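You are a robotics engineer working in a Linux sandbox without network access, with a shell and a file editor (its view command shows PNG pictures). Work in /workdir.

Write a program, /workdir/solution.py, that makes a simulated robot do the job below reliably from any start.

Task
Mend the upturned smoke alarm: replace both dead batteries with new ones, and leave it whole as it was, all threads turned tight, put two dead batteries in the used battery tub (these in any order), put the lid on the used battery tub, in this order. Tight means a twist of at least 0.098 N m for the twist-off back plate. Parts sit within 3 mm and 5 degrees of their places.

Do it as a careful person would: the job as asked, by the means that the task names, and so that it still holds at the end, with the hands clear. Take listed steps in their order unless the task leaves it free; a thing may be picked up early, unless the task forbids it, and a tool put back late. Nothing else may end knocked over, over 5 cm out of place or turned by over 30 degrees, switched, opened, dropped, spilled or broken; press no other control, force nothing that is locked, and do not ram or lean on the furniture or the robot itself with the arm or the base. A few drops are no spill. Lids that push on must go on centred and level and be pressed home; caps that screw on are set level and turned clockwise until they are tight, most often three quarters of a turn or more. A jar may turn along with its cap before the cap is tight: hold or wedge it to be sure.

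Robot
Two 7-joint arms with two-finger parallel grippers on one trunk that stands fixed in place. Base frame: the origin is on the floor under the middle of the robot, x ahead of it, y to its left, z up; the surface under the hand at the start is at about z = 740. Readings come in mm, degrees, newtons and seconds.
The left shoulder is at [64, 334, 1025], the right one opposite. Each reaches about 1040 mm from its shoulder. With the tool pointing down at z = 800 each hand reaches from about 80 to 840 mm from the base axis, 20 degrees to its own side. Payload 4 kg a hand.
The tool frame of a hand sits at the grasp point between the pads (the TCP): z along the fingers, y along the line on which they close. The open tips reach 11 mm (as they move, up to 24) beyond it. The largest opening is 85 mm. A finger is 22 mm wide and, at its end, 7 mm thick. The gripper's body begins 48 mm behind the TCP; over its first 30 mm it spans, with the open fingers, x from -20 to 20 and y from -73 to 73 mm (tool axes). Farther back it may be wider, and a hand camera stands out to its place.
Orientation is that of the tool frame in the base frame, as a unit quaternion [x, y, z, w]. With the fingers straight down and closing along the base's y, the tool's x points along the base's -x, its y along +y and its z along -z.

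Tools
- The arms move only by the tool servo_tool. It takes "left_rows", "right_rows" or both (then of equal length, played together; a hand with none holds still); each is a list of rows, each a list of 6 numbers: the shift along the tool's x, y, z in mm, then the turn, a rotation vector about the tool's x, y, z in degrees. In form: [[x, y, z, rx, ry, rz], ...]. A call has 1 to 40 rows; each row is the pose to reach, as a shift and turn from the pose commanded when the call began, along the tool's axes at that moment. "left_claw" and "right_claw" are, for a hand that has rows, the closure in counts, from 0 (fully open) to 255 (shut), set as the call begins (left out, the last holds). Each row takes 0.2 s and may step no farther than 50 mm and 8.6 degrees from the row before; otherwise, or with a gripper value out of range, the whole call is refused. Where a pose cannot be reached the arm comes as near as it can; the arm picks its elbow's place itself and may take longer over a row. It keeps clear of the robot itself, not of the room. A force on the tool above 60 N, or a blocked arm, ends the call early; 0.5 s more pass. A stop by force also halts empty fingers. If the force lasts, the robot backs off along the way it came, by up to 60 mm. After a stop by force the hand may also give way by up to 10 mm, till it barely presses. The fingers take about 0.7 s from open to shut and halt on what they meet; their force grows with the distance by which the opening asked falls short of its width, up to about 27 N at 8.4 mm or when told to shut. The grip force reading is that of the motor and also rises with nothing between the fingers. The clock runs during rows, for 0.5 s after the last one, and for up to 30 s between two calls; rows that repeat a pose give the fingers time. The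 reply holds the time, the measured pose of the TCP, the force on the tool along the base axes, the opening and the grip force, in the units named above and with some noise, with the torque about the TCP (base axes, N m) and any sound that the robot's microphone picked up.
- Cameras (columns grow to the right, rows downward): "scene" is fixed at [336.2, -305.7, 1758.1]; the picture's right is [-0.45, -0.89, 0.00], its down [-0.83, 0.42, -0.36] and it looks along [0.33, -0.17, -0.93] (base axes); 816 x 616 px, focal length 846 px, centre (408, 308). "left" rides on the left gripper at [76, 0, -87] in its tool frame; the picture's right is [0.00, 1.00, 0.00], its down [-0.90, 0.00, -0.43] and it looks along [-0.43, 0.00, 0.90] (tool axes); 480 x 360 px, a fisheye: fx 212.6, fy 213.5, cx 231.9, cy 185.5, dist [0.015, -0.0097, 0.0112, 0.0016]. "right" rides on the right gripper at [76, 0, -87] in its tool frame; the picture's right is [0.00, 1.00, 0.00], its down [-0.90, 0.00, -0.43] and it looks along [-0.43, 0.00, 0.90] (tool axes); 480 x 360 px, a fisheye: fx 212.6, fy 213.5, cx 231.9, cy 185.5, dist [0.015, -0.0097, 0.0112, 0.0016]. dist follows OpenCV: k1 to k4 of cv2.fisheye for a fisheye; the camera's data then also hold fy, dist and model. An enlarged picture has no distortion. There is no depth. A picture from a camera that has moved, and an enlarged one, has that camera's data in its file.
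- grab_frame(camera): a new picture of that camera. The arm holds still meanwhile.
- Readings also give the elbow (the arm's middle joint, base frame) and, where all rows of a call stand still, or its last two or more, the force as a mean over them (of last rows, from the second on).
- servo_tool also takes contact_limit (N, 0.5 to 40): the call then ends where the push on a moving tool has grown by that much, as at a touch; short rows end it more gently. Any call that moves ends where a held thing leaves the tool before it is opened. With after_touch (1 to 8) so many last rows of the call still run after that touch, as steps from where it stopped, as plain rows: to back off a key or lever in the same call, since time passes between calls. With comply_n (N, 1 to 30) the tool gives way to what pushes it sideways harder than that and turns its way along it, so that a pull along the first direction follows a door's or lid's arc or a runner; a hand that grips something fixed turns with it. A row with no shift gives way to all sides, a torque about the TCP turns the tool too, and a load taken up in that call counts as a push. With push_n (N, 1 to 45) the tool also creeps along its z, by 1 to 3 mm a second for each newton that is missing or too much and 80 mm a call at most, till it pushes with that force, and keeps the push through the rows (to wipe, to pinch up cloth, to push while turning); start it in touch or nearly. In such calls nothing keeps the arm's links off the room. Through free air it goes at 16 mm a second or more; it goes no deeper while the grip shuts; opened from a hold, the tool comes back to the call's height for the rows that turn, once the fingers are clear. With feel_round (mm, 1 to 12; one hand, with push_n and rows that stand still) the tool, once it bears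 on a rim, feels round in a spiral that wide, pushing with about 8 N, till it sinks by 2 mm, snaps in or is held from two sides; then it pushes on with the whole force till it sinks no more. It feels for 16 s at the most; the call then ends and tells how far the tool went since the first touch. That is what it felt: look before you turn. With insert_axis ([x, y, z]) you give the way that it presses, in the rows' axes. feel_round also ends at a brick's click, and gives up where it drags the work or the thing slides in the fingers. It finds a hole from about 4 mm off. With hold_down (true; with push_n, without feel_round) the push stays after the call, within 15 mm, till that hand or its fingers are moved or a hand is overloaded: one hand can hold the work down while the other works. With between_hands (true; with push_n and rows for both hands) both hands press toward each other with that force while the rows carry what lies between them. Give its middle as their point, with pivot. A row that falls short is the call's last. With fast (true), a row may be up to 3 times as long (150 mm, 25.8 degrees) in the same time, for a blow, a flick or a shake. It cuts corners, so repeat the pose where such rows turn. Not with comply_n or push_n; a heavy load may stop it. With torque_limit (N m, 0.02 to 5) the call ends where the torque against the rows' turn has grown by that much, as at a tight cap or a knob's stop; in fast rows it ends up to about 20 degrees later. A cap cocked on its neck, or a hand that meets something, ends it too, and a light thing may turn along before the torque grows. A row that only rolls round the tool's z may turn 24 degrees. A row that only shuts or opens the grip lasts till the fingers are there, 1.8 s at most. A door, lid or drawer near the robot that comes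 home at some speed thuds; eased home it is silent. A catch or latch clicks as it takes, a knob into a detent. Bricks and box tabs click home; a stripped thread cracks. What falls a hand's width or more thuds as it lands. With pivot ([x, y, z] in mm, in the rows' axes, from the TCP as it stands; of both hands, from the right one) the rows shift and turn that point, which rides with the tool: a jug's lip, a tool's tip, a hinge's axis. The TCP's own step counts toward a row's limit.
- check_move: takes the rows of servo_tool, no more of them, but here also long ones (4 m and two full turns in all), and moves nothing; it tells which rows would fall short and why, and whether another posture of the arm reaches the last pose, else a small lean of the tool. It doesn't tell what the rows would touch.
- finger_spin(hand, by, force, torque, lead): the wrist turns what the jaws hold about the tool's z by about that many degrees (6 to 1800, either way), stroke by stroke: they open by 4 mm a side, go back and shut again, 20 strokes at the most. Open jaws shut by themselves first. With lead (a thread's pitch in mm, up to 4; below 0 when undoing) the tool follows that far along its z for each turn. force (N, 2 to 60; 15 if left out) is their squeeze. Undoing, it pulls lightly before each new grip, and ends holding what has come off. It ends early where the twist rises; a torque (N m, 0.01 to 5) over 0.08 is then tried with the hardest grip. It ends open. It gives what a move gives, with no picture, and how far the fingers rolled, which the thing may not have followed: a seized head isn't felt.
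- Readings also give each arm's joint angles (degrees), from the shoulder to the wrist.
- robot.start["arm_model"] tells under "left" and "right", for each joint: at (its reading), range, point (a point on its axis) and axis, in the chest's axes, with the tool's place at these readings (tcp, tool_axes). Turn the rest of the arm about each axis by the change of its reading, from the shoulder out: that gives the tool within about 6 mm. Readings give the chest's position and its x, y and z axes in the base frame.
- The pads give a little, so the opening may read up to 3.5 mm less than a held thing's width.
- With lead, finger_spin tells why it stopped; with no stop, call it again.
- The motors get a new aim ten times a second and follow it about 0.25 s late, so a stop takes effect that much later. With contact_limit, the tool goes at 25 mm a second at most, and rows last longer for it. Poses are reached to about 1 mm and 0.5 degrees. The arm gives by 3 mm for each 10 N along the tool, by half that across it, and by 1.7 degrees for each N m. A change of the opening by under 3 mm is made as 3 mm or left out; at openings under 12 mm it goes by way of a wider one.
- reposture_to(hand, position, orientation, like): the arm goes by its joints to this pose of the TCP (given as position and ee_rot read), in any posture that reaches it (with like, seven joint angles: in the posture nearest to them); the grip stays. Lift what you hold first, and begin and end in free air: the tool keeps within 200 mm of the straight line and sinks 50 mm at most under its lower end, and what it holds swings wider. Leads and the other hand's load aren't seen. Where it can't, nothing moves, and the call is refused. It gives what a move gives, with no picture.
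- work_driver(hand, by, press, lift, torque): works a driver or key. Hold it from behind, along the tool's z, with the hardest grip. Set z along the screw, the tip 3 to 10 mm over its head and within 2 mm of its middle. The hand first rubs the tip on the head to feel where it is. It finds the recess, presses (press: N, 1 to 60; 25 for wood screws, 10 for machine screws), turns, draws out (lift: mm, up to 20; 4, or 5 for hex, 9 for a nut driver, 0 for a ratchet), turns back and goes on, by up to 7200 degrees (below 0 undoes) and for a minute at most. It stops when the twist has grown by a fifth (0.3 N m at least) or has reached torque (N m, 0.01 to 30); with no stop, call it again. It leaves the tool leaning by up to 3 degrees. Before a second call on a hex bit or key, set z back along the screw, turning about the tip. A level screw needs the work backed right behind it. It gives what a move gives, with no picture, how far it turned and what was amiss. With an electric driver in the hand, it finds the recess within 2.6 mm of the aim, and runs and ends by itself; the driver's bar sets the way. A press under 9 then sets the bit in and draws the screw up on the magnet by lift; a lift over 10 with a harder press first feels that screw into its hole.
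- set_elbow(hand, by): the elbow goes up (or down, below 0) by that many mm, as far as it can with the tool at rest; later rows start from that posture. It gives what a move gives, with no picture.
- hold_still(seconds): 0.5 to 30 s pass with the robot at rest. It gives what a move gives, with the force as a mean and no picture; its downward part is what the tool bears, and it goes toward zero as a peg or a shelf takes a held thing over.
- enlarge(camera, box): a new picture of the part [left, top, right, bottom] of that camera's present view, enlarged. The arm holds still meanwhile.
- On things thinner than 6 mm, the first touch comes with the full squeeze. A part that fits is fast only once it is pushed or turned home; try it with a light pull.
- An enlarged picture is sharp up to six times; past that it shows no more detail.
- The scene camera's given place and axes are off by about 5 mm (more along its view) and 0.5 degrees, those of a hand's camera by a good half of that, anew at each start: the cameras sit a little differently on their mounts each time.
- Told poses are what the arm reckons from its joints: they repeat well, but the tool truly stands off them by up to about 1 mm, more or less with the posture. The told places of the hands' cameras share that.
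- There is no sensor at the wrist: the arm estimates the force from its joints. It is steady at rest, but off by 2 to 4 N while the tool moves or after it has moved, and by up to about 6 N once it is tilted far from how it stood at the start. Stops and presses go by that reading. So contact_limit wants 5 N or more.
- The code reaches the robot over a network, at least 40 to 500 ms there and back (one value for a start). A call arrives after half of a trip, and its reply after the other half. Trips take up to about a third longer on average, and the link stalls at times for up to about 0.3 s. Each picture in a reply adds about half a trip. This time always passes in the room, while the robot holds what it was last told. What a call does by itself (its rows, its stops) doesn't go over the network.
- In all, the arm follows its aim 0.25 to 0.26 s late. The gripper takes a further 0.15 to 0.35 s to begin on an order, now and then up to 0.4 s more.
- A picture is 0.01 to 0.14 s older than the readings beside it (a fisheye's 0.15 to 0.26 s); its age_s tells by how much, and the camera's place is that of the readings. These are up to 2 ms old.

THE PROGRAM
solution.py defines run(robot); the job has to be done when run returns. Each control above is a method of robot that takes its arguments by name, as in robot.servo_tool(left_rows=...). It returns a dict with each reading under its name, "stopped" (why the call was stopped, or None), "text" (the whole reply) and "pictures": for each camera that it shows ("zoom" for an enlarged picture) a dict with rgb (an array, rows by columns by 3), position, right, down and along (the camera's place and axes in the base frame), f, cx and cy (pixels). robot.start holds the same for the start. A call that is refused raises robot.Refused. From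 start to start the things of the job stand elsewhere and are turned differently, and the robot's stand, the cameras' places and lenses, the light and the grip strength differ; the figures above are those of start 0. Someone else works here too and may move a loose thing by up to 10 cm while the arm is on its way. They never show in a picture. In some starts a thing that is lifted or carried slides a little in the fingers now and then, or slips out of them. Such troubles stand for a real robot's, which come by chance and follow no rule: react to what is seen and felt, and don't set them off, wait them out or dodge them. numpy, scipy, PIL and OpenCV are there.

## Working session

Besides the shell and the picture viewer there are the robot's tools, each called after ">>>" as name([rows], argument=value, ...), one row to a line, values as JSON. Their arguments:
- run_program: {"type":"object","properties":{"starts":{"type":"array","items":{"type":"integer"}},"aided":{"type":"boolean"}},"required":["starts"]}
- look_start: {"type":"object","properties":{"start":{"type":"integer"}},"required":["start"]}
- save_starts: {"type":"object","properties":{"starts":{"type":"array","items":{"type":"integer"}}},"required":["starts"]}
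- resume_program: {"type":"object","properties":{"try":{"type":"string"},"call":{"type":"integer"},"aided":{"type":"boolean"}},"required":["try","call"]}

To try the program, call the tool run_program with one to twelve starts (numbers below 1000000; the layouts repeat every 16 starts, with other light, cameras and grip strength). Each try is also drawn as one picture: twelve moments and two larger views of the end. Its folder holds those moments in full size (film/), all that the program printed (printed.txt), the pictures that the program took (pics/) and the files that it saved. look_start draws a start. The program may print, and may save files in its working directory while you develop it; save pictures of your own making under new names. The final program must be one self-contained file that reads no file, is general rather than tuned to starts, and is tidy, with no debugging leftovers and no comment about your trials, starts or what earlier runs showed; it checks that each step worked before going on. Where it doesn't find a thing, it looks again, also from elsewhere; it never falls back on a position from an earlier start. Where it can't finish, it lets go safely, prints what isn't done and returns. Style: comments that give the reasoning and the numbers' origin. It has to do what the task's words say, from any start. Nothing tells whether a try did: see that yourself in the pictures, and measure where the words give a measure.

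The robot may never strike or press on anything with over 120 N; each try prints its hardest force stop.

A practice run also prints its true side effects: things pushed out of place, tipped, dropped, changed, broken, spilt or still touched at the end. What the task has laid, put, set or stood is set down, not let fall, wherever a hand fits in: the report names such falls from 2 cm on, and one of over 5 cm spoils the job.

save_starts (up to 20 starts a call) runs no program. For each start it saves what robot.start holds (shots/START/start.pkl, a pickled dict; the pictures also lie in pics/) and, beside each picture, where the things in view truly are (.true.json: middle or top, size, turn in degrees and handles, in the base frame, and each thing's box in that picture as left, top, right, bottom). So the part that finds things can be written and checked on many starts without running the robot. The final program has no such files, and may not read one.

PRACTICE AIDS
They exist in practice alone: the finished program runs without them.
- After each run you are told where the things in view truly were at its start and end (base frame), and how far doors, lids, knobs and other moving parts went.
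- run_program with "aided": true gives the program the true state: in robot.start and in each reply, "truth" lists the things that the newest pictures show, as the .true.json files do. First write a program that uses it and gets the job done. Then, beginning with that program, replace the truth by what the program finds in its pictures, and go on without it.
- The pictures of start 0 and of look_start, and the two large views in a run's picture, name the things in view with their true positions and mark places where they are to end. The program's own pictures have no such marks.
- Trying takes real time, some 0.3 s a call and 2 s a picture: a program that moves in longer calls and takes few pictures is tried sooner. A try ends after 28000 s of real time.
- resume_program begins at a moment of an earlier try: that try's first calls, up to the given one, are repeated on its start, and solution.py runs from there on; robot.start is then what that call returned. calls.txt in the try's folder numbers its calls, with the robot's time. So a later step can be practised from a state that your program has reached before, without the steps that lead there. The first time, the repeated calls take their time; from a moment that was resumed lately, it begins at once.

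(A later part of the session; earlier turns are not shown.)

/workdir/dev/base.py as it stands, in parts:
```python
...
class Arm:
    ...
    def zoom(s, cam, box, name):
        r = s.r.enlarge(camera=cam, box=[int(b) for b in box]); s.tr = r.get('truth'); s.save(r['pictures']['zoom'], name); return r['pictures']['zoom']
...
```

>>> run_program(starts=[4000,4001,4002,4003,4004,4005,4006,4007,4008,4009,4010,4011])

```text
start 4000: the program ran to its end; ended at 494 s after 261 calls; force stops 0; side effects: none; picture: runs/062_start4000/film.png
truly, at the start (base frame, mm): fresh battery middle [664.0, -638.0, 751.0], turned -53.0 degrees; fresh battery middle [702.0, -610.0, 751.0], turned 127.0 degrees; twist-off back plate middle [700.0, -420.0, 795.0], turned -90.0 degrees; dead battery middle [715.0, -421.0, 783.0], turned -90.0 degrees; used battery tub top [693.0, -233.0, 744.0], turned 92.0 degrees; used battery tub middle [693.0, -233.0, 758.0], turned 92.0 degrees; orange terminal plug middle [596.0, -41.0, 756.0], turned -90.0 degrees; white terminal plug middle [596.0, 11.0, 756.0], turned -90.0 degrees; yellow terminal plug middle [596.0, -93.0, 756.0], turned -90.0 degrees; blue terminal plug middle [596.0, 63.0, 756.0], turned -90.0 degrees; grey relay middle [654.0, 11.0, 758.0], turned -90.0 degrees; red fuse carrier middle [654.0, -41.0, 756.0], turned -90.0 degrees; small clear tray middle [683.0, -624.0, 746.0], turned -53.0 degrees; upturned smoke alarm middle [700.0, -420.0, 771.0], turned -90.0 degrees; red fuse carrier middle [654.0, -93.0, 756.0], turned -90.0 degrees; grey relay middle [654.0, 63.0, 758.0], turned -90.0 degrees
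truly, at the end (base frame, mm): fresh battery middle [715.0, -421.0, 783.0], turned -90.0 degrees; fresh battery middle [686.0, -420.0, 783.0], turned -91.0 degrees; twist-off back plate middle [700.0, -420.0, 795.0], turned -93.0 degrees; used battery tub top [693.0, -233.0, 744.0], turned 91.0 degrees; used battery tub middle [693.0, -233.0, 758.0], turned 91.0 degrees; green tub lid middle [693.0, -233.0, 773.0], turned -89.0 degrees; red fuse carrier middle [654.0, -93.0, 756.0], turned -90.0 degrees; wing nut middle [712.0, -93.0, 755.0], turned -90.0 degrees; upturned smoke alarm middle [700.0, -420.0, 771.0], turned -91.0 degrees; yellow terminal plug middle [596.0, -93.0, 756.0], turned -90.0 degrees; display unit middle [783.0, -67.0, 757.0], turned -90.0 degrees; brass thumb nut middle [712.0, -41.0, 753.0], turned -90.0 degrees; red fuse carrier middle [654.0, -41.0, 756.0], turned -90.0 degrees; orange terminal plug middle [596.0, -41.0, 756.0], turned -90.0 degrees; dark parts holder middle [695.0, -15.0, 748.0], turned -90.0 degrees; grey relay middle [654.0, 11.0, 758.0], turned -90.0 degrees
The job is done.

start 4001: the program ran to its end; ended at 459 s after 267 calls; force stops 0; side effects: none; picture: runs/062_start4001/film.png
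truly, at the start (base frame, mm): fresh battery middle [583.0, -548.0, 751.0], turned -97.0 degrees; fresh battery middle [631.0, -555.0, 751.0], turned 83.0 degrees; twist-off back plate middle [650.0, -420.0, 795.0], turned -90.0 degrees; dead battery middle [665.0, -421.0, 783.0], turned -90.0 degrees; used battery tub top [573.0, -245.0, 744.0], turned -117.0 degrees; used battery tub middle [573.0, -245.0, 758.0], turned -117.0 degrees; yellow terminal plug middle [546.0, -93.0, 756.0], turned -90.0 degrees; orange terminal plug middle [546.0, -41.0, 756.0], turned -90.0 degrees; white terminal plug middle [546.0, 11.0, 756.0], turned -90.0 degrees; red fuse carrier middle [604.0, -93.0, 756.0], turned -90.0 degrees; red fuse carrier middle [604.0, -41.0, 756.0], turned -90.0 degrees; blue terminal plug middle [546.0, 63.0, 756.0], turned -90.0 degrees; grey relay middle [604.0, 11.0, 758.0], turned -90.0 degrees; small clear tray middle [607.0, -551.0, 746.0], turned -97.0 degrees; grey relay middle [604.0, 63.0, 758.0], turned -90.0 degrees; wing nut middle [662.0, -93.0, 755.0], turned -90.0 degrees
truly, at the end (base frame, mm): fresh battery middle [636.0, -420.0, 783.0], turned -92.0 degrees; fresh battery middle [665.0, -421.0, 783.0], turned -91.0 degrees; twist-off back plate middle [650.0, -420.0, 795.0], turned -93.0 degrees; used battery tub top [575.0, -244.0, 744.0], turned -118.0 degrees; used battery tub middle [575.0, -244.0, 758.0], turned -118.0 degrees; green tub lid middle [575.0, -244.0, 773.0], turned 62.0 degrees; yellow terminal plug middle [546.0, -93.0, 756.0], turned -90.0 degrees; red fuse carrier middle [604.0, -93.0, 756.0], turned -90.0 degrees; upturned smoke alarm middle [650.0, -420.0, 771.0], turned -92.0 degrees; wing nut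 middle [662.0, -93.0, 755.0], turned -90.0 degrees; orange terminal plug middle [546.0, -41.0, 756.0], turned -90.0 degrees; red fuse carrier middle [604.0, -41.0, 756.0], turned -90.0 degrees; brass thumb nut middle [662.0, -41.0, 753.0], turned -90.0 degrees; display unit middle [733.0, -67.0, 757.0], turned -90.0 degrees; dark parts holder middle [645.0, -15.0, 748.0], turned -90.0 degrees; grey relay middle [604.0, 11.0, 758.0], turned -90.0 degrees
The job is done.

start 4002: the program ran to its end; ended at 480 s after 291 calls; force stops 0; side effects: none; picture: runs/062_start4002/film.png
truly, at the start (base frame, mm): fresh battery middle [640.0, -591.0, 751.0], turned -106.0 degrees; fresh battery middle [686.0, -605.0, 751.0], turned 74.0 degrees; twist-off back plate middle [750.0, -470.0, 795.0], turned -90.0 degrees; dead battery middle [764.0, -471.0, 783.0], turned -90.0 degrees; used battery tub top [622.0, -467.0, 744.0], turned 0.0 degrees; used battery tub middle [622.0, -467.0, 758.0], turned 0.0 degrees; small clear tray middle [663.0, -598.0, 746.0], turned -106.0 degrees; blue terminal plug middle [646.0, 13.0, 756.0], turned -90.0 degrees; white terminal plug middle [646.0, -39.0, 756.0], turned -90.0 degrees
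truly, at the end (base frame, mm): fresh battery middle [735.0, -470.0, 783.0], turned -91.0 degrees; fresh battery middle [764.0, -471.0, 783.0], turned -92.0 degrees; twist-off back plate middle [750.0, -470.0, 795.0], turned -93.0 degrees; used battery tub top [622.0, -468.0, 744.0], turned 0.0 degrees; used battery tub middle [622.0, -468.0, 758.0], turned 0.0 degrees; green tub lid middle [622.0, -468.0, 773.0], turned 0.0 degrees; upturned smoke alarm middle [750.0, -470.0, 771.0], turned -92.0 degrees; small clear tray middle [663.0, -598.0, 746.0], turned -107.0 degrees; battery leaflet middle [971.0, -466.0, 873.0], turned -90.0 degrees; yellow terminal plug middle [646.0, -143.0, 756.0], turned -90.0 degrees; red fuse carrier middle [704.0, -143.0, 756.0], turned -90.0 degrees; wing nut middle [762.0, -143.0, 755.0], turned -90.0 degrees; blue terminal plug middle [646.0, 13.0, 756.0], turned -90.0 degrees; white terminal plug middle [646.0, -39.0, 756.0], turned -90.0 degrees; orange terminal plug middle [646.0, -91.0, 756.0], turned -90.0 degrees; red fuse carrier middle [704.0, -91.0, 756.0], turned -90.0 degrees
While trying to put the lid on the tub: it slipped out of the fingers
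The job is done.

start 4003: the program ran to its end; ended at 461 s after 259 calls; force stops 0; side effects: none; picture: runs/062_start4003/film.png
truly, at the start (base frame, mm): fresh battery middle [628.0, -616.0, 751.0], turned -76.0 degrees; fresh battery middle [674.0, -604.0, 751.0], turned 104.0 degrees; twist-off back plate middle [650.0, -420.0, 795.0], turned -90.0 degrees; dead battery middle [665.0, -421.0, 783.0], turned -90.0 degrees; used battery tub top [518.0, -431.0, 744.0], turned -148.0 degrees; used battery tub middle [518.0, -431.0, 758.0], turned -148.0 degrees; yellow terminal plug middle [546.0, -93.0, 756.0], turned -90.0 degrees; orange terminal plug middle [546.0, -41.0, 756.0], turned -90.0 degrees; white terminal plug middle [546.0, 11.0, 756.0], turned -90.0 degrees; red fuse carrier middle [604.0, -93.0, 756.0], turned -90.0 degrees; red fuse carrier middle [604.0, -41.0, 756.0], turned -90.0 degrees; blue terminal plug middle [546.0, 63.0, 756.0], turned -90.0 degrees; grey relay middle [604.0, 11.0, 758.0], turned -90.0 degrees; grey relay middle [604.0, 63.0, 758.0], turned -90.0 degrees; wing nut middle [662.0, -93.0, 755.0], turned -90.0 degrees; brass thumb nut middle [662.0, -41.0, 753.0], turned -90.0 degrees
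truly, at the end (base frame, mm): fresh battery middle [636.0, -420.0, 783.0], turned -91.0 degrees; fresh battery middle [665.0, -421.0, 783.0], turned -91.0 degrees; twist-off back plate middle [650.0, -420.0, 795.0], turned -93.0 degrees; used battery tub top [519.0, -431.0, 744.0], turned -148.0 degrees; used battery tub middle [519.0, -431.0, 758.0], turned -148.0 degrees; green tub lid middle [519.0, -431.0, 773.0], turned 32.0 degrees; upturned smoke alarm middle [650.0, -420.0, 771.0], turned -91.0 degrees; small clear tray middle [651.0, -610.0, 746.0], turned -76.0 degrees; blue terminal plug middle [546.0, 63.0, 756.0], turned -90.0 degrees; white terminal plug middle [546.0, 11.0, 756.0], turned -90.0 degrees; orange terminal plug middle [546.0, -41.0, 756.0], turned -90.0 degrees; grey relay middle [604.0, 63.0, 758.0], turned -90.0 degrees; grey relay middle [604.0, 11.0, 758.0], turned -90.0 degrees; battery leaflet middle [881.0, -382.0, 873.0], turned -93.0 degrees; yellow terminal plug middle [546.0, -93.0, 756.0], turned -90.0 degrees; red fuse carrier middle [604.0, -41.0, 756.0], turned -90.0 degrees
The job is done.

start 4004: the program ran to its end; ended at 458 s after 256 calls; force stops 0; side effects: none; picture: runs/062_start4004/film.png
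truly, at the start (base frame, mm): fresh battery middle [674.0, -583.0, 751.0], turned -88.0 degrees; fresh battery middle [722.0, -582.0, 751.0], turned 92.0 degrees; twist-off back plate middle [650.0, -420.0, 795.0], turned -90.0 degrees; dead battery middle [664.0, -421.0, 783.0], turned -90.0 degrees; used battery tub top [554.0, -219.0, 744.0], turned 0.0 degrees; used battery tub middle [554.0, -219.0, 758.0], turned 0.0 degrees; yellow terminal plug middle [546.0, -93.0, 756.0], turned -90.0 degrees; orange terminal plug middle [546.0, -41.0, 756.0], turned -90.0 degrees; white terminal plug middle [546.0, 11.0, 756.0], turned -90.0 degrees; red fuse carrier middle [604.0, -93.0, 756.0], turned -90.0 degrees; red fuse carrier middle [604.0, -41.0, 756.0], turned -90.0 degrees; blue terminal plug middle [546.0, 63.0, 756.0], turned -90.0 degrees; grey relay middle [604.0, 11.0, 758.0], turned -90.0 degrees; upturned smoke alarm middle [650.0, -420.0, 771.0], turned -90.0 degrees; grey relay middle [604.0, 63.0, 758.0], turned -90.0 degrees; wing nut middle [662.0, -93.0, 755.0], turned -90.0 degrees
truly, at the end (base frame, mm): fresh battery middle [664.0, -421.0, 783.0], turned -92.0 degrees; fresh battery middle [635.0, -420.0, 783.0], turned -91.0 degrees; twist-off back plate middle [650.0, -420.0, 795.0], turned -93.0 degrees; used battery tub top [555.0, -221.0, 744.0], turned 0.0 degrees; used battery tub middle [555.0, -221.0, 758.0], turned 0.0 degrees; green tub lid middle [555.0, -221.0, 773.0], turned 0.0 degrees; yellow terminal plug middle [546.0, -93.0, 756.0], turned -90.0 degrees; red fuse carrier middle [604.0, -93.0, 756.0], turned -90.0 degrees; wing nut middle [662.0, -93.0, 755.0], turned -90.0 degrees; orange terminal plug middle [546.0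, -41.0, 756.0], turned -90.0 degrees; red fuse carrier middle [604.0, -41.0, 756.0], turned -90.0 degrees; upturned smoke alarm middle [650.0, -420.0, 771.0], turned -92.0 degrees; brass thumb nut middle [662.0, -41.0, 753.0], turned -90.0 degrees; white terminal plug middle [546.0, 11.0, 756.0], turned -90.0 degrees; display unit middle [733.0, -67.0, 757.0], turned -90.0 degrees; dark parts holder middle [645.0, -15.0, 748.0], turned -90.0 degrees
The job is done.

start 4005: the program ran to its end; ended at 474 s after 260 calls; force stops 0; side effects: none; picture: runs/062_start4005/film.png
truly, at the start (base frame, mm): fresh battery middle [633.0, -647.0, 751.0], turned -52.0 degrees; fresh battery middle [671.0, -618.0, 751.0], turned 128.0 degrees; twist-off back plate middle [650.0, -420.0, 795.0], turned -90.0 degrees; used battery tub top [408.0, -268.0, 744.0], turned -151.0 degrees; used battery tub middle [408.0, -268.0, 758.0], turned -151.0 degrees; orange terminal plug middle [546.0, -41.0, 756.0], turned -90.0 degrees; yellow terminal plug middle [546.0, -93.0, 756.0], turned -90.0 degrees; white terminal plug middle [546.0, 11.0, 756.0], turned -90.0 degrees; blue terminal plug middle [546.0, 63.0, 756.0], turned -90.0 degrees; red fuse carrier middle [604.0, -41.0, 756.0], turned -90.0 degrees; red fuse carrier middle [604.0, -93.0, 756.0], turned -90.0 degrees; grey relay middle [604.0, 11.0, 758.0], turned -90.0 degrees; grey relay middle [604.0, 63.0, 758.0], turned -90.0 degrees; dark parts holder middle [645.0, -15.0, 748.0], turned -90.0 degrees; brass thumb nut middle [662.0, -41.0, 753.0], turned -90.0 degrees; green tub lid middle [601.0, -221.0, 745.0], turned -61.0 degrees
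truly, at the end (base frame, mm): fresh battery middle [635.0, -420.0, 783.0], turned -91.0 degrees; fresh battery middle [664.0, -421.0, 783.0], turned -92.0 degrees; twist-off back plate middle [650.0, -420.0, 795.0], turned -93.0 degrees; used battery tub top [409.0, -267.0, 744.0], turned -151.0 degrees; used battery tub middle [409.0, -267.0, 758.0], turned -151.0 degrees; green tub lid middle [409.0, -267.0, 773.0], turned 29.0 degrees; yellow terminal plug middle [546.0, -93.0, 756.0], turned -90.0 degrees; red fuse carrier middle [604.0, -93.0, 756.0], turned -90.0 degrees; orange terminal plug middle [546.0, -41.0, 756.0], turned -90.0 degrees; upturned smoke alarm middle [650.0, -420.0, 771.0], turned -92.0 degrees; blue terminal plug middle [546.0, 63.0, 756.0], turned -90.0 degrees; white terminal plug middle [546.0, 11.0, 756.0], turned -90.0 degrees; red fuse carrier middle [604.0, -41.0, 756.0], turned -90.0 degrees; wing nut middle [662.0, -93.0, 755.0], turned -90.0 degrees; grey relay middle [604.0, 63.0, 758.0], turned -90.0 degrees; grey relay middle [604.0, 11.0, 758.0], turned -90.0 degrees
The job is done.

start 4006: the program ran to its end; ended at 505 s after 271 calls; force stops 0; side effects: none; picture: runs/062_start4006/film.png
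truly, at the start (base frame, mm): fresh battery middle [736.0, -563.0, 751.0], turned -85.0 degrees; fresh battery middle [784.0, -558.0, 751.0], turned 95.0 degrees; twist-off back plate middle [700.0, -420.0, 795.0], turned -90.0 degrees; dead battery middle [715.0, -421.0, 783.0], turned -90.0 degrees; used battery tub top [618.0, -231.0, 744.0], turned 24.0 degrees; used battery tub middle [618.0, -231.0, 758.0], turned 24.0 degrees; yellow terminal plug middle [596.0, -93.0, 756.0], turned -90.0 degrees; orange terminal plug middle [596.0, -41.0, 756.0], turned -90.0 degrees; white terminal plug middle [596.0, 11.0, 756.0], turned -90.0 degrees; red fuse carrier middle [654.0, -93.0, 756.0], turned -90.0 degrees; blue terminal plug middle [596.0, 63.0, 756.0], turned -90.0 degrees; red fuse carrier middle [654.0, -41.0, 756.0], turned -90.0 degrees; grey relay middle [654.0, 11.0, 758.0], turned -90.0 degrees; grey relay middle [654.0, 63.0, 758.0], turned -90.0 degrees; wing nut middle [712.0, -93.0, 755.0], turned -90.0 degrees; brass thumb nut middle [712.0, -41.0, 753.0], turned -90.0 degrees
truly, at the end (base frame, mm): fresh battery middle [686.0, -420.0, 783.0], turned -91.0 degrees; fresh battery middle [715.0, -421.0, 783.0], turned -91.0 degrees; twist-off back plate middle [700.0, -420.0, 795.0], turned -93.0 degrees; used battery tub top [619.0, -232.0, 744.0], turned 24.0 degrees; used battery tub middle [619.0, -232.0, 758.0], turned 24.0 degrees; green tub lid middle [619.0, -232.0, 773.0], turned 24.0 degrees; yellow terminal plug middle [596.0, -93.0, 756.0], turned -90.0 degrees; red fuse carrier middle [654.0, -93.0, 756.0], turned -90.0 degrees; wing nut middle [712.0, -93.0, 755.0], turned -90.0 degrees; upturned smoke alarm middle [700.0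, -420.0, 771.0], turned -91.0 degrees; orange terminal plug middle [596.0, -41.0, 756.0], turned -90.0 degrees; red fuse carrier middle [654.0, -41.0, 756.0], turned -90.0 degrees; brass thumb nut middle [712.0, -41.0, 753.0], turned -90.0 degrees; display unit middle [783.0, -67.0, 757.0], turned -90.0 degrees; dark parts holder middle [695.0, -15.0, 748.0], turned -90.0 degrees; white terminal plug middle [596.0, 11.0, 756.0], turned -90.0 degrees
The job is done.

start 4007: the program ran to its end; ended at 426 s after 259 calls; force stops 0; side effects: none; picture: runs/062_start4007/film.png
truly, at the start (base frame, mm): fresh battery middle [659.0, -625.0, 751.0], turned -92.0 degrees; fresh battery middle [707.0, -627.0, 751.0], turned 88.0 degrees; twist-off back plate middle [650.0, -420.0, 795.0], turned -90.0 degrees; dead battery middle [664.0, -421.0, 783.0], turned -90.0 degrees; used battery tub top [547.0, -574.0, 744.0], turned 89.0 degrees; used battery tub middle [547.0, -574.0, 758.0], turned 89.0 degrees; yellow terminal plug middle [546.0, -93.0, 756.0], turned -90.0 degrees; orange terminal plug middle [546.0, -41.0, 756.0], turned -90.0 degrees; white terminal plug middle [546.0, 11.0, 756.0], turned -90.0 degrees; red fuse carrier middle [604.0, -93.0, 756.0], turned -90.0 degrees; red fuse carrier middle [604.0, -41.0, 756.0], turned -90.0 degrees; blue terminal plug middle [546.0, 63.0, 756.0], turned -90.0 degrees; grey relay middle [604.0, 11.0, 758.0], turned -90.0 degrees; grey relay middle [604.0, 63.0, 758.0], turned -90.0 degrees; small clear tray middle [683.0, -626.0, 746.0], turned -92.0 degrees; upturned smoke alarm middle [650.0, -420.0, 771.0], turned -90.0 degrees
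truly, at the end (base frame, mm): fresh battery middle [636.0, -420.0, 783.0], turned -91.0 degrees; fresh battery middle [665.0, -421.0, 783.0], turned -92.0 degrees; twist-off back plate middle [650.0, -420.0, 795.0], turned -92.0 degrees; used battery tub top [550.0, -575.0, 744.0], turned 89.0 degrees; used battery tub middle [550.0, -575.0, 758.0], turned 89.0 degrees; green tub lid middle [550.0, -575.0, 773.0], turned -91.0 degrees; small clear tray middle [684.0, -626.0, 746.0], turned -92.0 degrees; upturned smoke alarm middle [650.0, -420.0, 771.0], turned -91.0 degrees; blue terminal plug middle [546.0, 63.0, 756.0], turned -90.0 degrees; white terminal plug middle [546.0, 11.0, 756.0], turned -90.0 degrees; orange terminal plug middle [546.0, -41.0, 756.0], turned -90.0 degrees; battery leaflet middle [882.0, -454.0, 873.0], turned -93.0 degrees; grey relay middle [604.0, 63.0, 758.0], turned -90.0 degrees; grey relay middle [604.0, 11.0, 758.0], turned -90.0 degrees; yellow terminal plug middle [546.0, -93.0, 756.0], turned -90.0 degrees; red fuse carrier middle [604.0, -41.0, 756.0], turned -90.0 degrees
The job is done.

start 4008: the program ran to its end; ended at 472 s after 289 calls; force stops 0; side effects: none; picture: runs/062_start4008/film.png
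truly, at the start (base frame, mm): fresh battery middle [527.0, -602.0, 751.0], turned -100.0 degrees; fresh battery middle [575.0, -610.0, 751.0], turned 80.0 degrees; twist-off back plate middle [650.0, -420.0, 795.0], turned -90.0 degrees; dead battery middle [664.0, -421.0, 783.0], turned -90.0 degrees; used battery tub top [538.0, -235.0, 744.0], turned 165.0 degrees; used battery tub middle [538.0, -235.0, 758.0], turned 165.0 degrees; orange terminal plug middle [546.0, -41.0, 756.0], turned -90.0 degrees; yellow terminal plug middle [546.0, -93.0, 756.0], turned -90.0 degrees; white terminal plug middle [546.0, 11.0, 756.0], turned -90.0 degrees; red fuse carrier middle [604.0, -41.0, 756.0], turned -90.0 degrees; red fuse carrier middle [604.0, -93.0, 756.0], turned -90.0 degrees; blue terminal plug middle [546.0, 63.0, 756.0], turned -90.0 degrees; grey relay middle [604.0, 11.0, 758.0], turned -90.0 degrees; grey relay middle [604.0, 63.0, 758.0], turned -90.0 degrees; small clear tray middle [551.0, -606.0, 746.0], turned -100.0 degrees; brass thumb nut middle [662.0, -41.0, 753.0], turned -90.0 degrees
truly, at the end (base frame, mm): fresh battery middle [664.0, -421.0, 783.0], turned -92.0 degrees; fresh battery middle [635.0, -420.0, 783.0], turned -91.0 degrees; twist-off back plate middle [650.0, -420.0, 795.0], turned -93.0 degrees; used battery tub top [537.0, -237.0, 744.0], turned 164.0 degrees; used battery tub middle [537.0, -237.0, 758.0], turned 164.0 degrees; green tub lid middle [537.0, -237.0, 773.0], turned -16.0 degrees; yellow terminal plug middle [546.0, -93.0, 756.0], turned -90.0 degrees; red fuse carrier middle [604.0, -93.0, 756.0], turned -90.0 degrees; wing nut middle [662.0, -93.0, 755.0], turned -90.0 degrees; orange terminal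 plug middle [546.0, -41.0, 756.0], turned -90.0 degrees; upturned smoke alarm middle [650.0, -420.0, 771.0], turned -92.0 degrees; red fuse carrier middle [604.0, -41.0, 756.0], turned -90.0 degrees; brass thumb nut middle [662.0, -41.0, 753.0], turned -90.0 degrees; white terminal plug middle [546.0, 11.0, 756.0], turned -90.0 degrees; grey relay middle [604.0, 11.0, 758.0], turned -90.0 degrees; dark parts holder middle [645.0, -15.0, 748.0], turned -90.0 degrees
While trying to take the back plate off: it slipped out of the fingers
While trying to take the back plate off: it slipped out of the fingers
The job is done.

start 4009: the program ran to its end; ended at 467 s after 259 calls; force stops 0; side effects: none; picture: runs/062_start4009/film.png
truly, at the start (base frame, mm): fresh battery middle [601.0, -552.0, 751.0], turned -121.0 degrees; fresh battery middle [642.0, -576.0, 751.0], turned 59.0 degrees; twist-off back plate middle [650.0, -420.0, 795.0], turned -90.0 degrees; dead battery middle [664.0, -421.0, 783.0], turned -90.0 degrees; used battery tub top [587.0, -230.0, 744.0], turned -168.0 degrees; used battery tub middle [587.0, -230.0, 758.0], turned -168.0 degrees; yellow terminal plug middle [546.0, -93.0, 756.0], turned -90.0 degrees; orange terminal plug middle [546.0, -41.0, 756.0], turned -90.0 degrees; white terminal plug middle [546.0, 11.0, 756.0], turned -90.0 degrees; red fuse carrier middle [604.0, -93.0, 756.0], turned -90.0 degrees; red fuse carrier middle [604.0, -41.0, 756.0], turned -90.0 degrees; blue terminal plug middle [546.0, 63.0, 756.0], turned -90.0 degrees; grey relay middle [604.0, 11.0, 758.0], turned -90.0 degrees; grey relay middle [604.0, 63.0, 758.0], turned -90.0 degrees; brass thumb nut middle [662.0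, -41.0, 753.0], turned -90.0 degrees; wing nut middle [662.0, -93.0, 755.0], turned -90.0 degrees
truly, at the end (base frame, mm): fresh battery middle [635.0, -420.0, 783.0], turned -91.0 degrees; fresh battery middle [664.0, -421.0, 783.0], turned -92.0 degrees; twist-off back plate middle [650.0, -420.0, 795.0], turned -92.0 degrees; used battery tub top [588.0, -229.0, 744.0], turned -168.0 degrees; used battery tub middle [588.0, -229.0, 758.0], turned -168.0 degrees; green tub lid middle [588.0, -229.0, 773.0], turned 12.0 degrees; red fuse carrier middle [604.0, -93.0, 756.0], turned -90.0 degrees; yellow terminal plug middle [546.0, -93.0, 756.0], turned -90.0 degrees; wing nut middle [662.0, -93.0, 755.0], turned -90.0 degrees; upturned smoke alarm middle [650.0, -420.0, 771.0], turned -92.0 degrees; red fuse carrier middle [604.0, -41.0, 756.0], turned -90.0 degrees; orange terminal plug middle [546.0, -41.0, 756.0], turned -90.0 degrees; brass thumb nut middle [662.0, -41.0, 753.0], turned -90.0 degrees; display unit middle [733.0, -67.0, 757.0], turned -90.0 degrees; dark parts holder middle [645.0, -15.0, 748.0], turned -90.0 degrees; grey relay middle [604.0, 11.0, 758.0], turned -90.0 degrees
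The job is done.

start 4010: the program ran to its end; ended at 439 s after 253 calls; force stops 0; side effects: none; picture: runs/062_start4010/film.png
truly, at the start (base frame, mm): fresh battery middle [629.0, -619.0, 751.0], turned -70.0 degrees; fresh battery middle [674.0, -602.0, 751.0], turned 110.0 degrees; twist-off back plate middle [650.0, -470.0, 795.0], turned -90.0 degrees; dead battery middle [664.0, -471.0, 783.0], turned -90.0 degrees; used battery tub top [521.0, -656.0, 744.0], turned -81.0 degrees; used battery tub middle [521.0, -656.0, 758.0], turned -81.0 degrees; blue terminal plug middle [546.0, 13.0, 756.0], turned -90.0 degrees; white terminal plug middle [546.0, -39.0, 756.0], turned -90.0 degrees; orange terminal plug middle [546.0, -91.0, 756.0], turned -90.0 degrees; yellow terminal plug middle [546.0, -143.0, 756.0], turned -90.0 degrees; grey relay middle [604.0, 13.0, 758.0], turned -90.0 degrees; grey relay middle [604.0, -39.0, 758.0], turned -90.0 degrees; red fuse carrier middle [604.0, -91.0, 756.0], turned -90.0 degrees; red fuse carrier middle [604.0, -143.0, 756.0], turned -90.0 degrees; round buzzer middle [662.0, 13.0, 754.0], turned -90.0 degrees; dark parts holder middle [645.0, -65.0, 748.0], turned -90.0 degrees
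truly, at the end (base frame, mm): fresh battery middle [636.0, -470.0, 783.0], turned -91.0 degrees; fresh battery middle [664.0, -471.0, 783.0], turned -92.0 degrees; twist-off back plate middle [650.0, -470.0, 795.0], turned -93.0 degrees; used battery tub top [522.0, -657.0, 744.0], turned -81.0 degrees; used battery tub middle [522.0, -657.0, 758.0], turned -81.0 degrees; green tub lid middle [522.0, -657.0, 773.0], turned -81.0 degrees; small clear tray middle [652.0, -611.0, 746.0], turned -70.0 degrees; upturned smoke alarm middle [650.0, -470.0, 771.0], turned -91.0 degrees; blue terminal plug middle [546.0, 13.0, 756.0], turned -90.0 degrees; white terminal plug middle [546.0, -39.0, 756.0], turned -90.0 degrees; grey relay middle [604.0, 13.0, 758.0], turned -90.0 degrees; orange terminal plug middle [546.0, -91.0, 756.0], turned -90.0 degrees; grey relay middle [604.0, -39.0, 758.0], turned -90.0 degrees; battery leaflet middle [884.0, -497.0, 873.0], turned -84.0 degrees; yellow terminal plug middle [546.0, -143.0, 756.0], turned -90.0 degrees; red fuse carrier middle [604.0, -91.0, 756.0], turned -90.0 degrees
The job is done.

start 4011: the program ran to its end; ended at 489 s after 258 calls; force stops 0; side effects: none; picture: runs/062_start4011/film.png
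truly, at the start (base frame, mm): fresh battery middle [637.0, -639.0, 751.0], turned -61.0 degrees; fresh battery middle [679.0, -616.0, 751.0], turned 119.0 degrees; twist-off back plate middle [650.0, -420.0, 795.0], turned -90.0 degrees; dead battery middle [665.0, -421.0, 783.0], turned -90.0 degrees; used battery tub top [389.0, -260.0, 744.0], turned -139.0 degrees; used battery tub middle [389.0, -260.0, 758.0], turned -139.0 degrees; orange terminal plug middle [546.0, -41.0, 756.0], turned -90.0 degrees; white terminal plug middle [546.0, 11.0, 756.0], turned -90.0 degrees; yellow terminal plug middle [546.0, -93.0, 756.0], turned -90.0 degrees; blue terminal plug middle [546.0, 63.0, 756.0], turned -90.0 degrees; red fuse carrier middle [604.0, -41.0, 756.0], turned -90.0 degrees; grey relay middle [604.0, 11.0, 758.0], turned -90.0 degrees; red fuse carrier middle [604.0, -93.0, 756.0], turned -90.0 degrees; grey relay middle [604.0, 63.0, 758.0], turned -90.0 degrees; dark parts holder middle [645.0, -15.0, 748.0], turned -90.0 degrees; brass thumb nut middle [662.0, -41.0, 753.0], turned -90.0 degrees
truly, at the end (base frame, mm): fresh battery middle [636.0, -420.0, 783.0], turned -91.0 degrees; fresh battery middle [665.0, -421.0, 783.0], turned -92.0 degrees; twist-off back plate middle [650.0, -420.0, 795.0], turned -92.0 degrees; used battery tub top [389.0, -259.0, 744.0], turned -139.0 degrees; used battery tub middle [389.0, -259.0, 758.0], turned -139.0 degrees; green tub lid middle [389.0, -259.0, 773.0], turned 41.0 degrees; yellow terminal plug middle [546.0, -93.0, 756.0], turned -90.0 degrees; orange terminal plug middle [546.0, -41.0, 756.0], turned -90.0 degrees; red fuse carrier middle [604.0, -93.0, 756.0], turned -90.0 degrees;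 blue terminal plug middle [546.0, 63.0, 756.0], turned -90.0 degrees; white terminal plug middle [546.0, 11.0, 756.0], turned -90.0 degrees; upturned smoke alarm middle [650.0, -420.0, 771.0], turned -91.0 degrees; red fuse carrier middle [604.0, -41.0, 756.0], turned -90.0 degrees; grey relay middle [604.0, 63.0, 758.0], turned -90.0 degrees; wing nut middle [662.0, -93.0, 755.0], turned -90.0 degrees; grey relay middle [604.0, 11.0, 758.0], turned -90.0 degrees
The job is done.
```

```bash
cd /workdir; ls runs/062_start4002 runs/062_start4002/film; ls runs/062_start4002/pics | grep png | tail -12; ls runs/062_start4002/pics | wc -l; grep -n -i "enlarge" runs/062_start4000/calls.txt | tail -8 | cut -c1-150
```

```text
runs/062_start4002:
calls.txt
film
film.png
pics
printed.txt
solution.py

runs/062_start4002/film:
00_0s.png
01_32s.png
02_61s.png
03_85s.png
04_109s.png
05_140s.png
06_166s.png
07_211s.png
08_263s.png
09_324s.png
10_403s.png
11_480s.png
270_zoom.png
271_zoom.png
280_zoom.png
282_zoom.png
290_zoom.png
301_zoom.png
303_zoom.png
304_zoom.png
312_zoom.png
315_zoom.png
330_zoom.png
332_zoom.png
130
234:234 433.8 s enlarge
236:236 444.5 s enlarge
238:238 447.8 s enlarge
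239:239 451.5 s enlarge
246:246 466.4 s enlarge
249:249 472.0 s enlarge
258:258 485.3 s enlarge
260:260 488.5 s enlarge
```

View /workdir/runs/062_start4002/film.png

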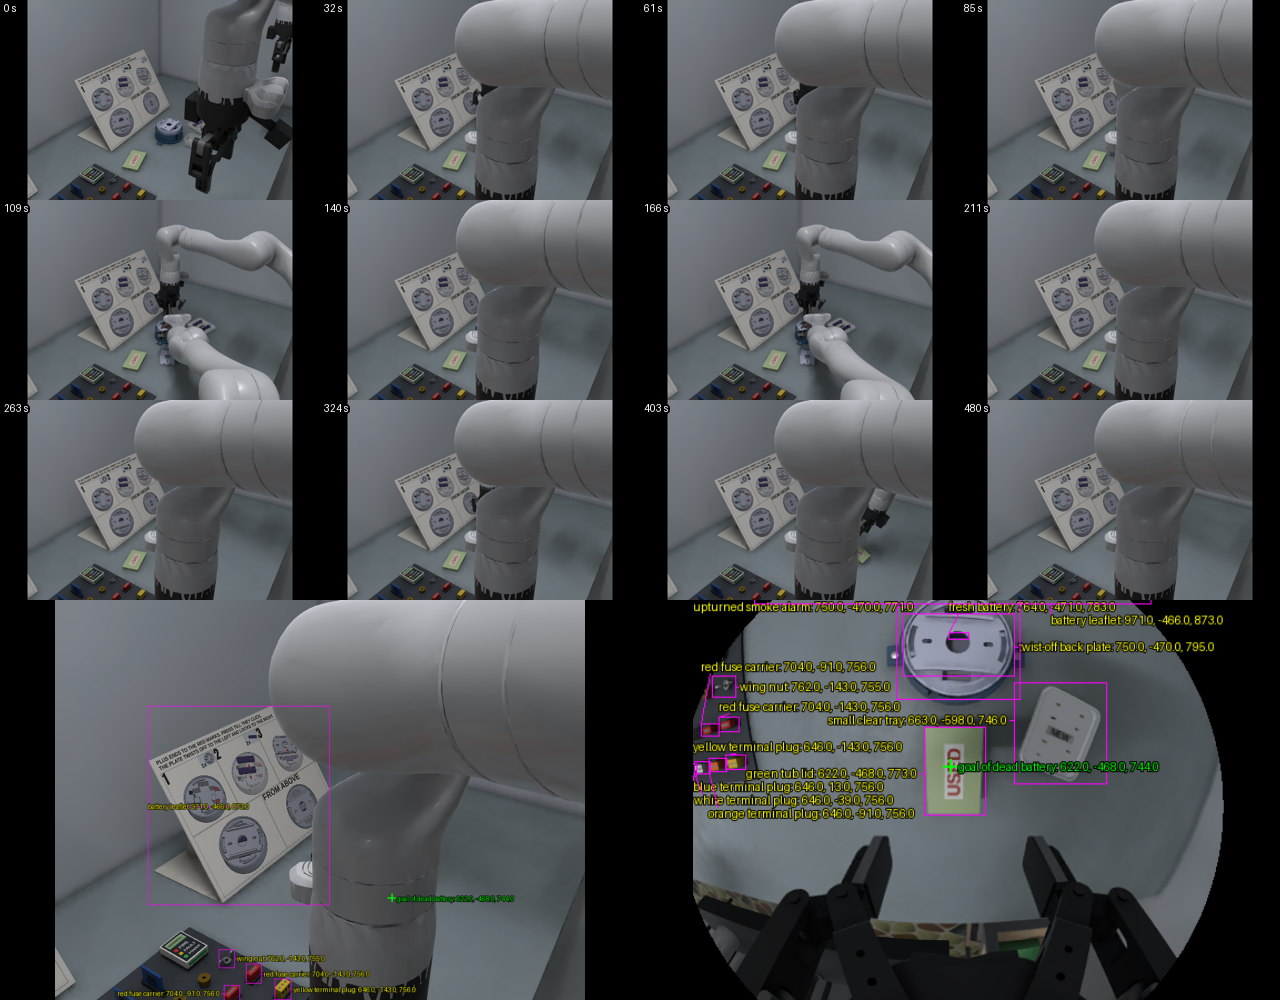

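```bash
cd /workdir; cat > /tmp/mont.py <<'E'
import sys,glob,cv2,numpy as np
out,back=sys.argv[1],int(sys.argv[2]); ims=[]
for d in sys.argv[3:]:
    f=sorted(glob.glob(d+'/pics/*zoom.png'),key=lambda p:int(p.split('/')[-1].split('_')[0]))[-back]
    im=cv2.imread(f); h,w=im.shape[:2]; s=300/max(h,w); im=cv2.resize(im,(int(w*s),int(h*s)),interpolation=cv2.INTER_AREA)
    c=np.zeros((300,300,3),np.uint8); c[:im.shape[0],:im.shape[1]]=im; cv2.putText(c,d[-4:],(5,20),0,0.6,(0,255,255),2); ims.append(c)
while len(ims)%4: ims.append(np.zeros((300,300,3),np.uint8))
cv2.imwrite(out,np.vstack([np.hstack(ims[i:i+4]) for i in range(0,len(ims),4)]))
E
python3 /tmp/mont.py m_tub062.png 4 runs/062_start*; python3 /tmp/mont.py m_deck062.png 14 runs/062_start*
```

```text
(no output)
```

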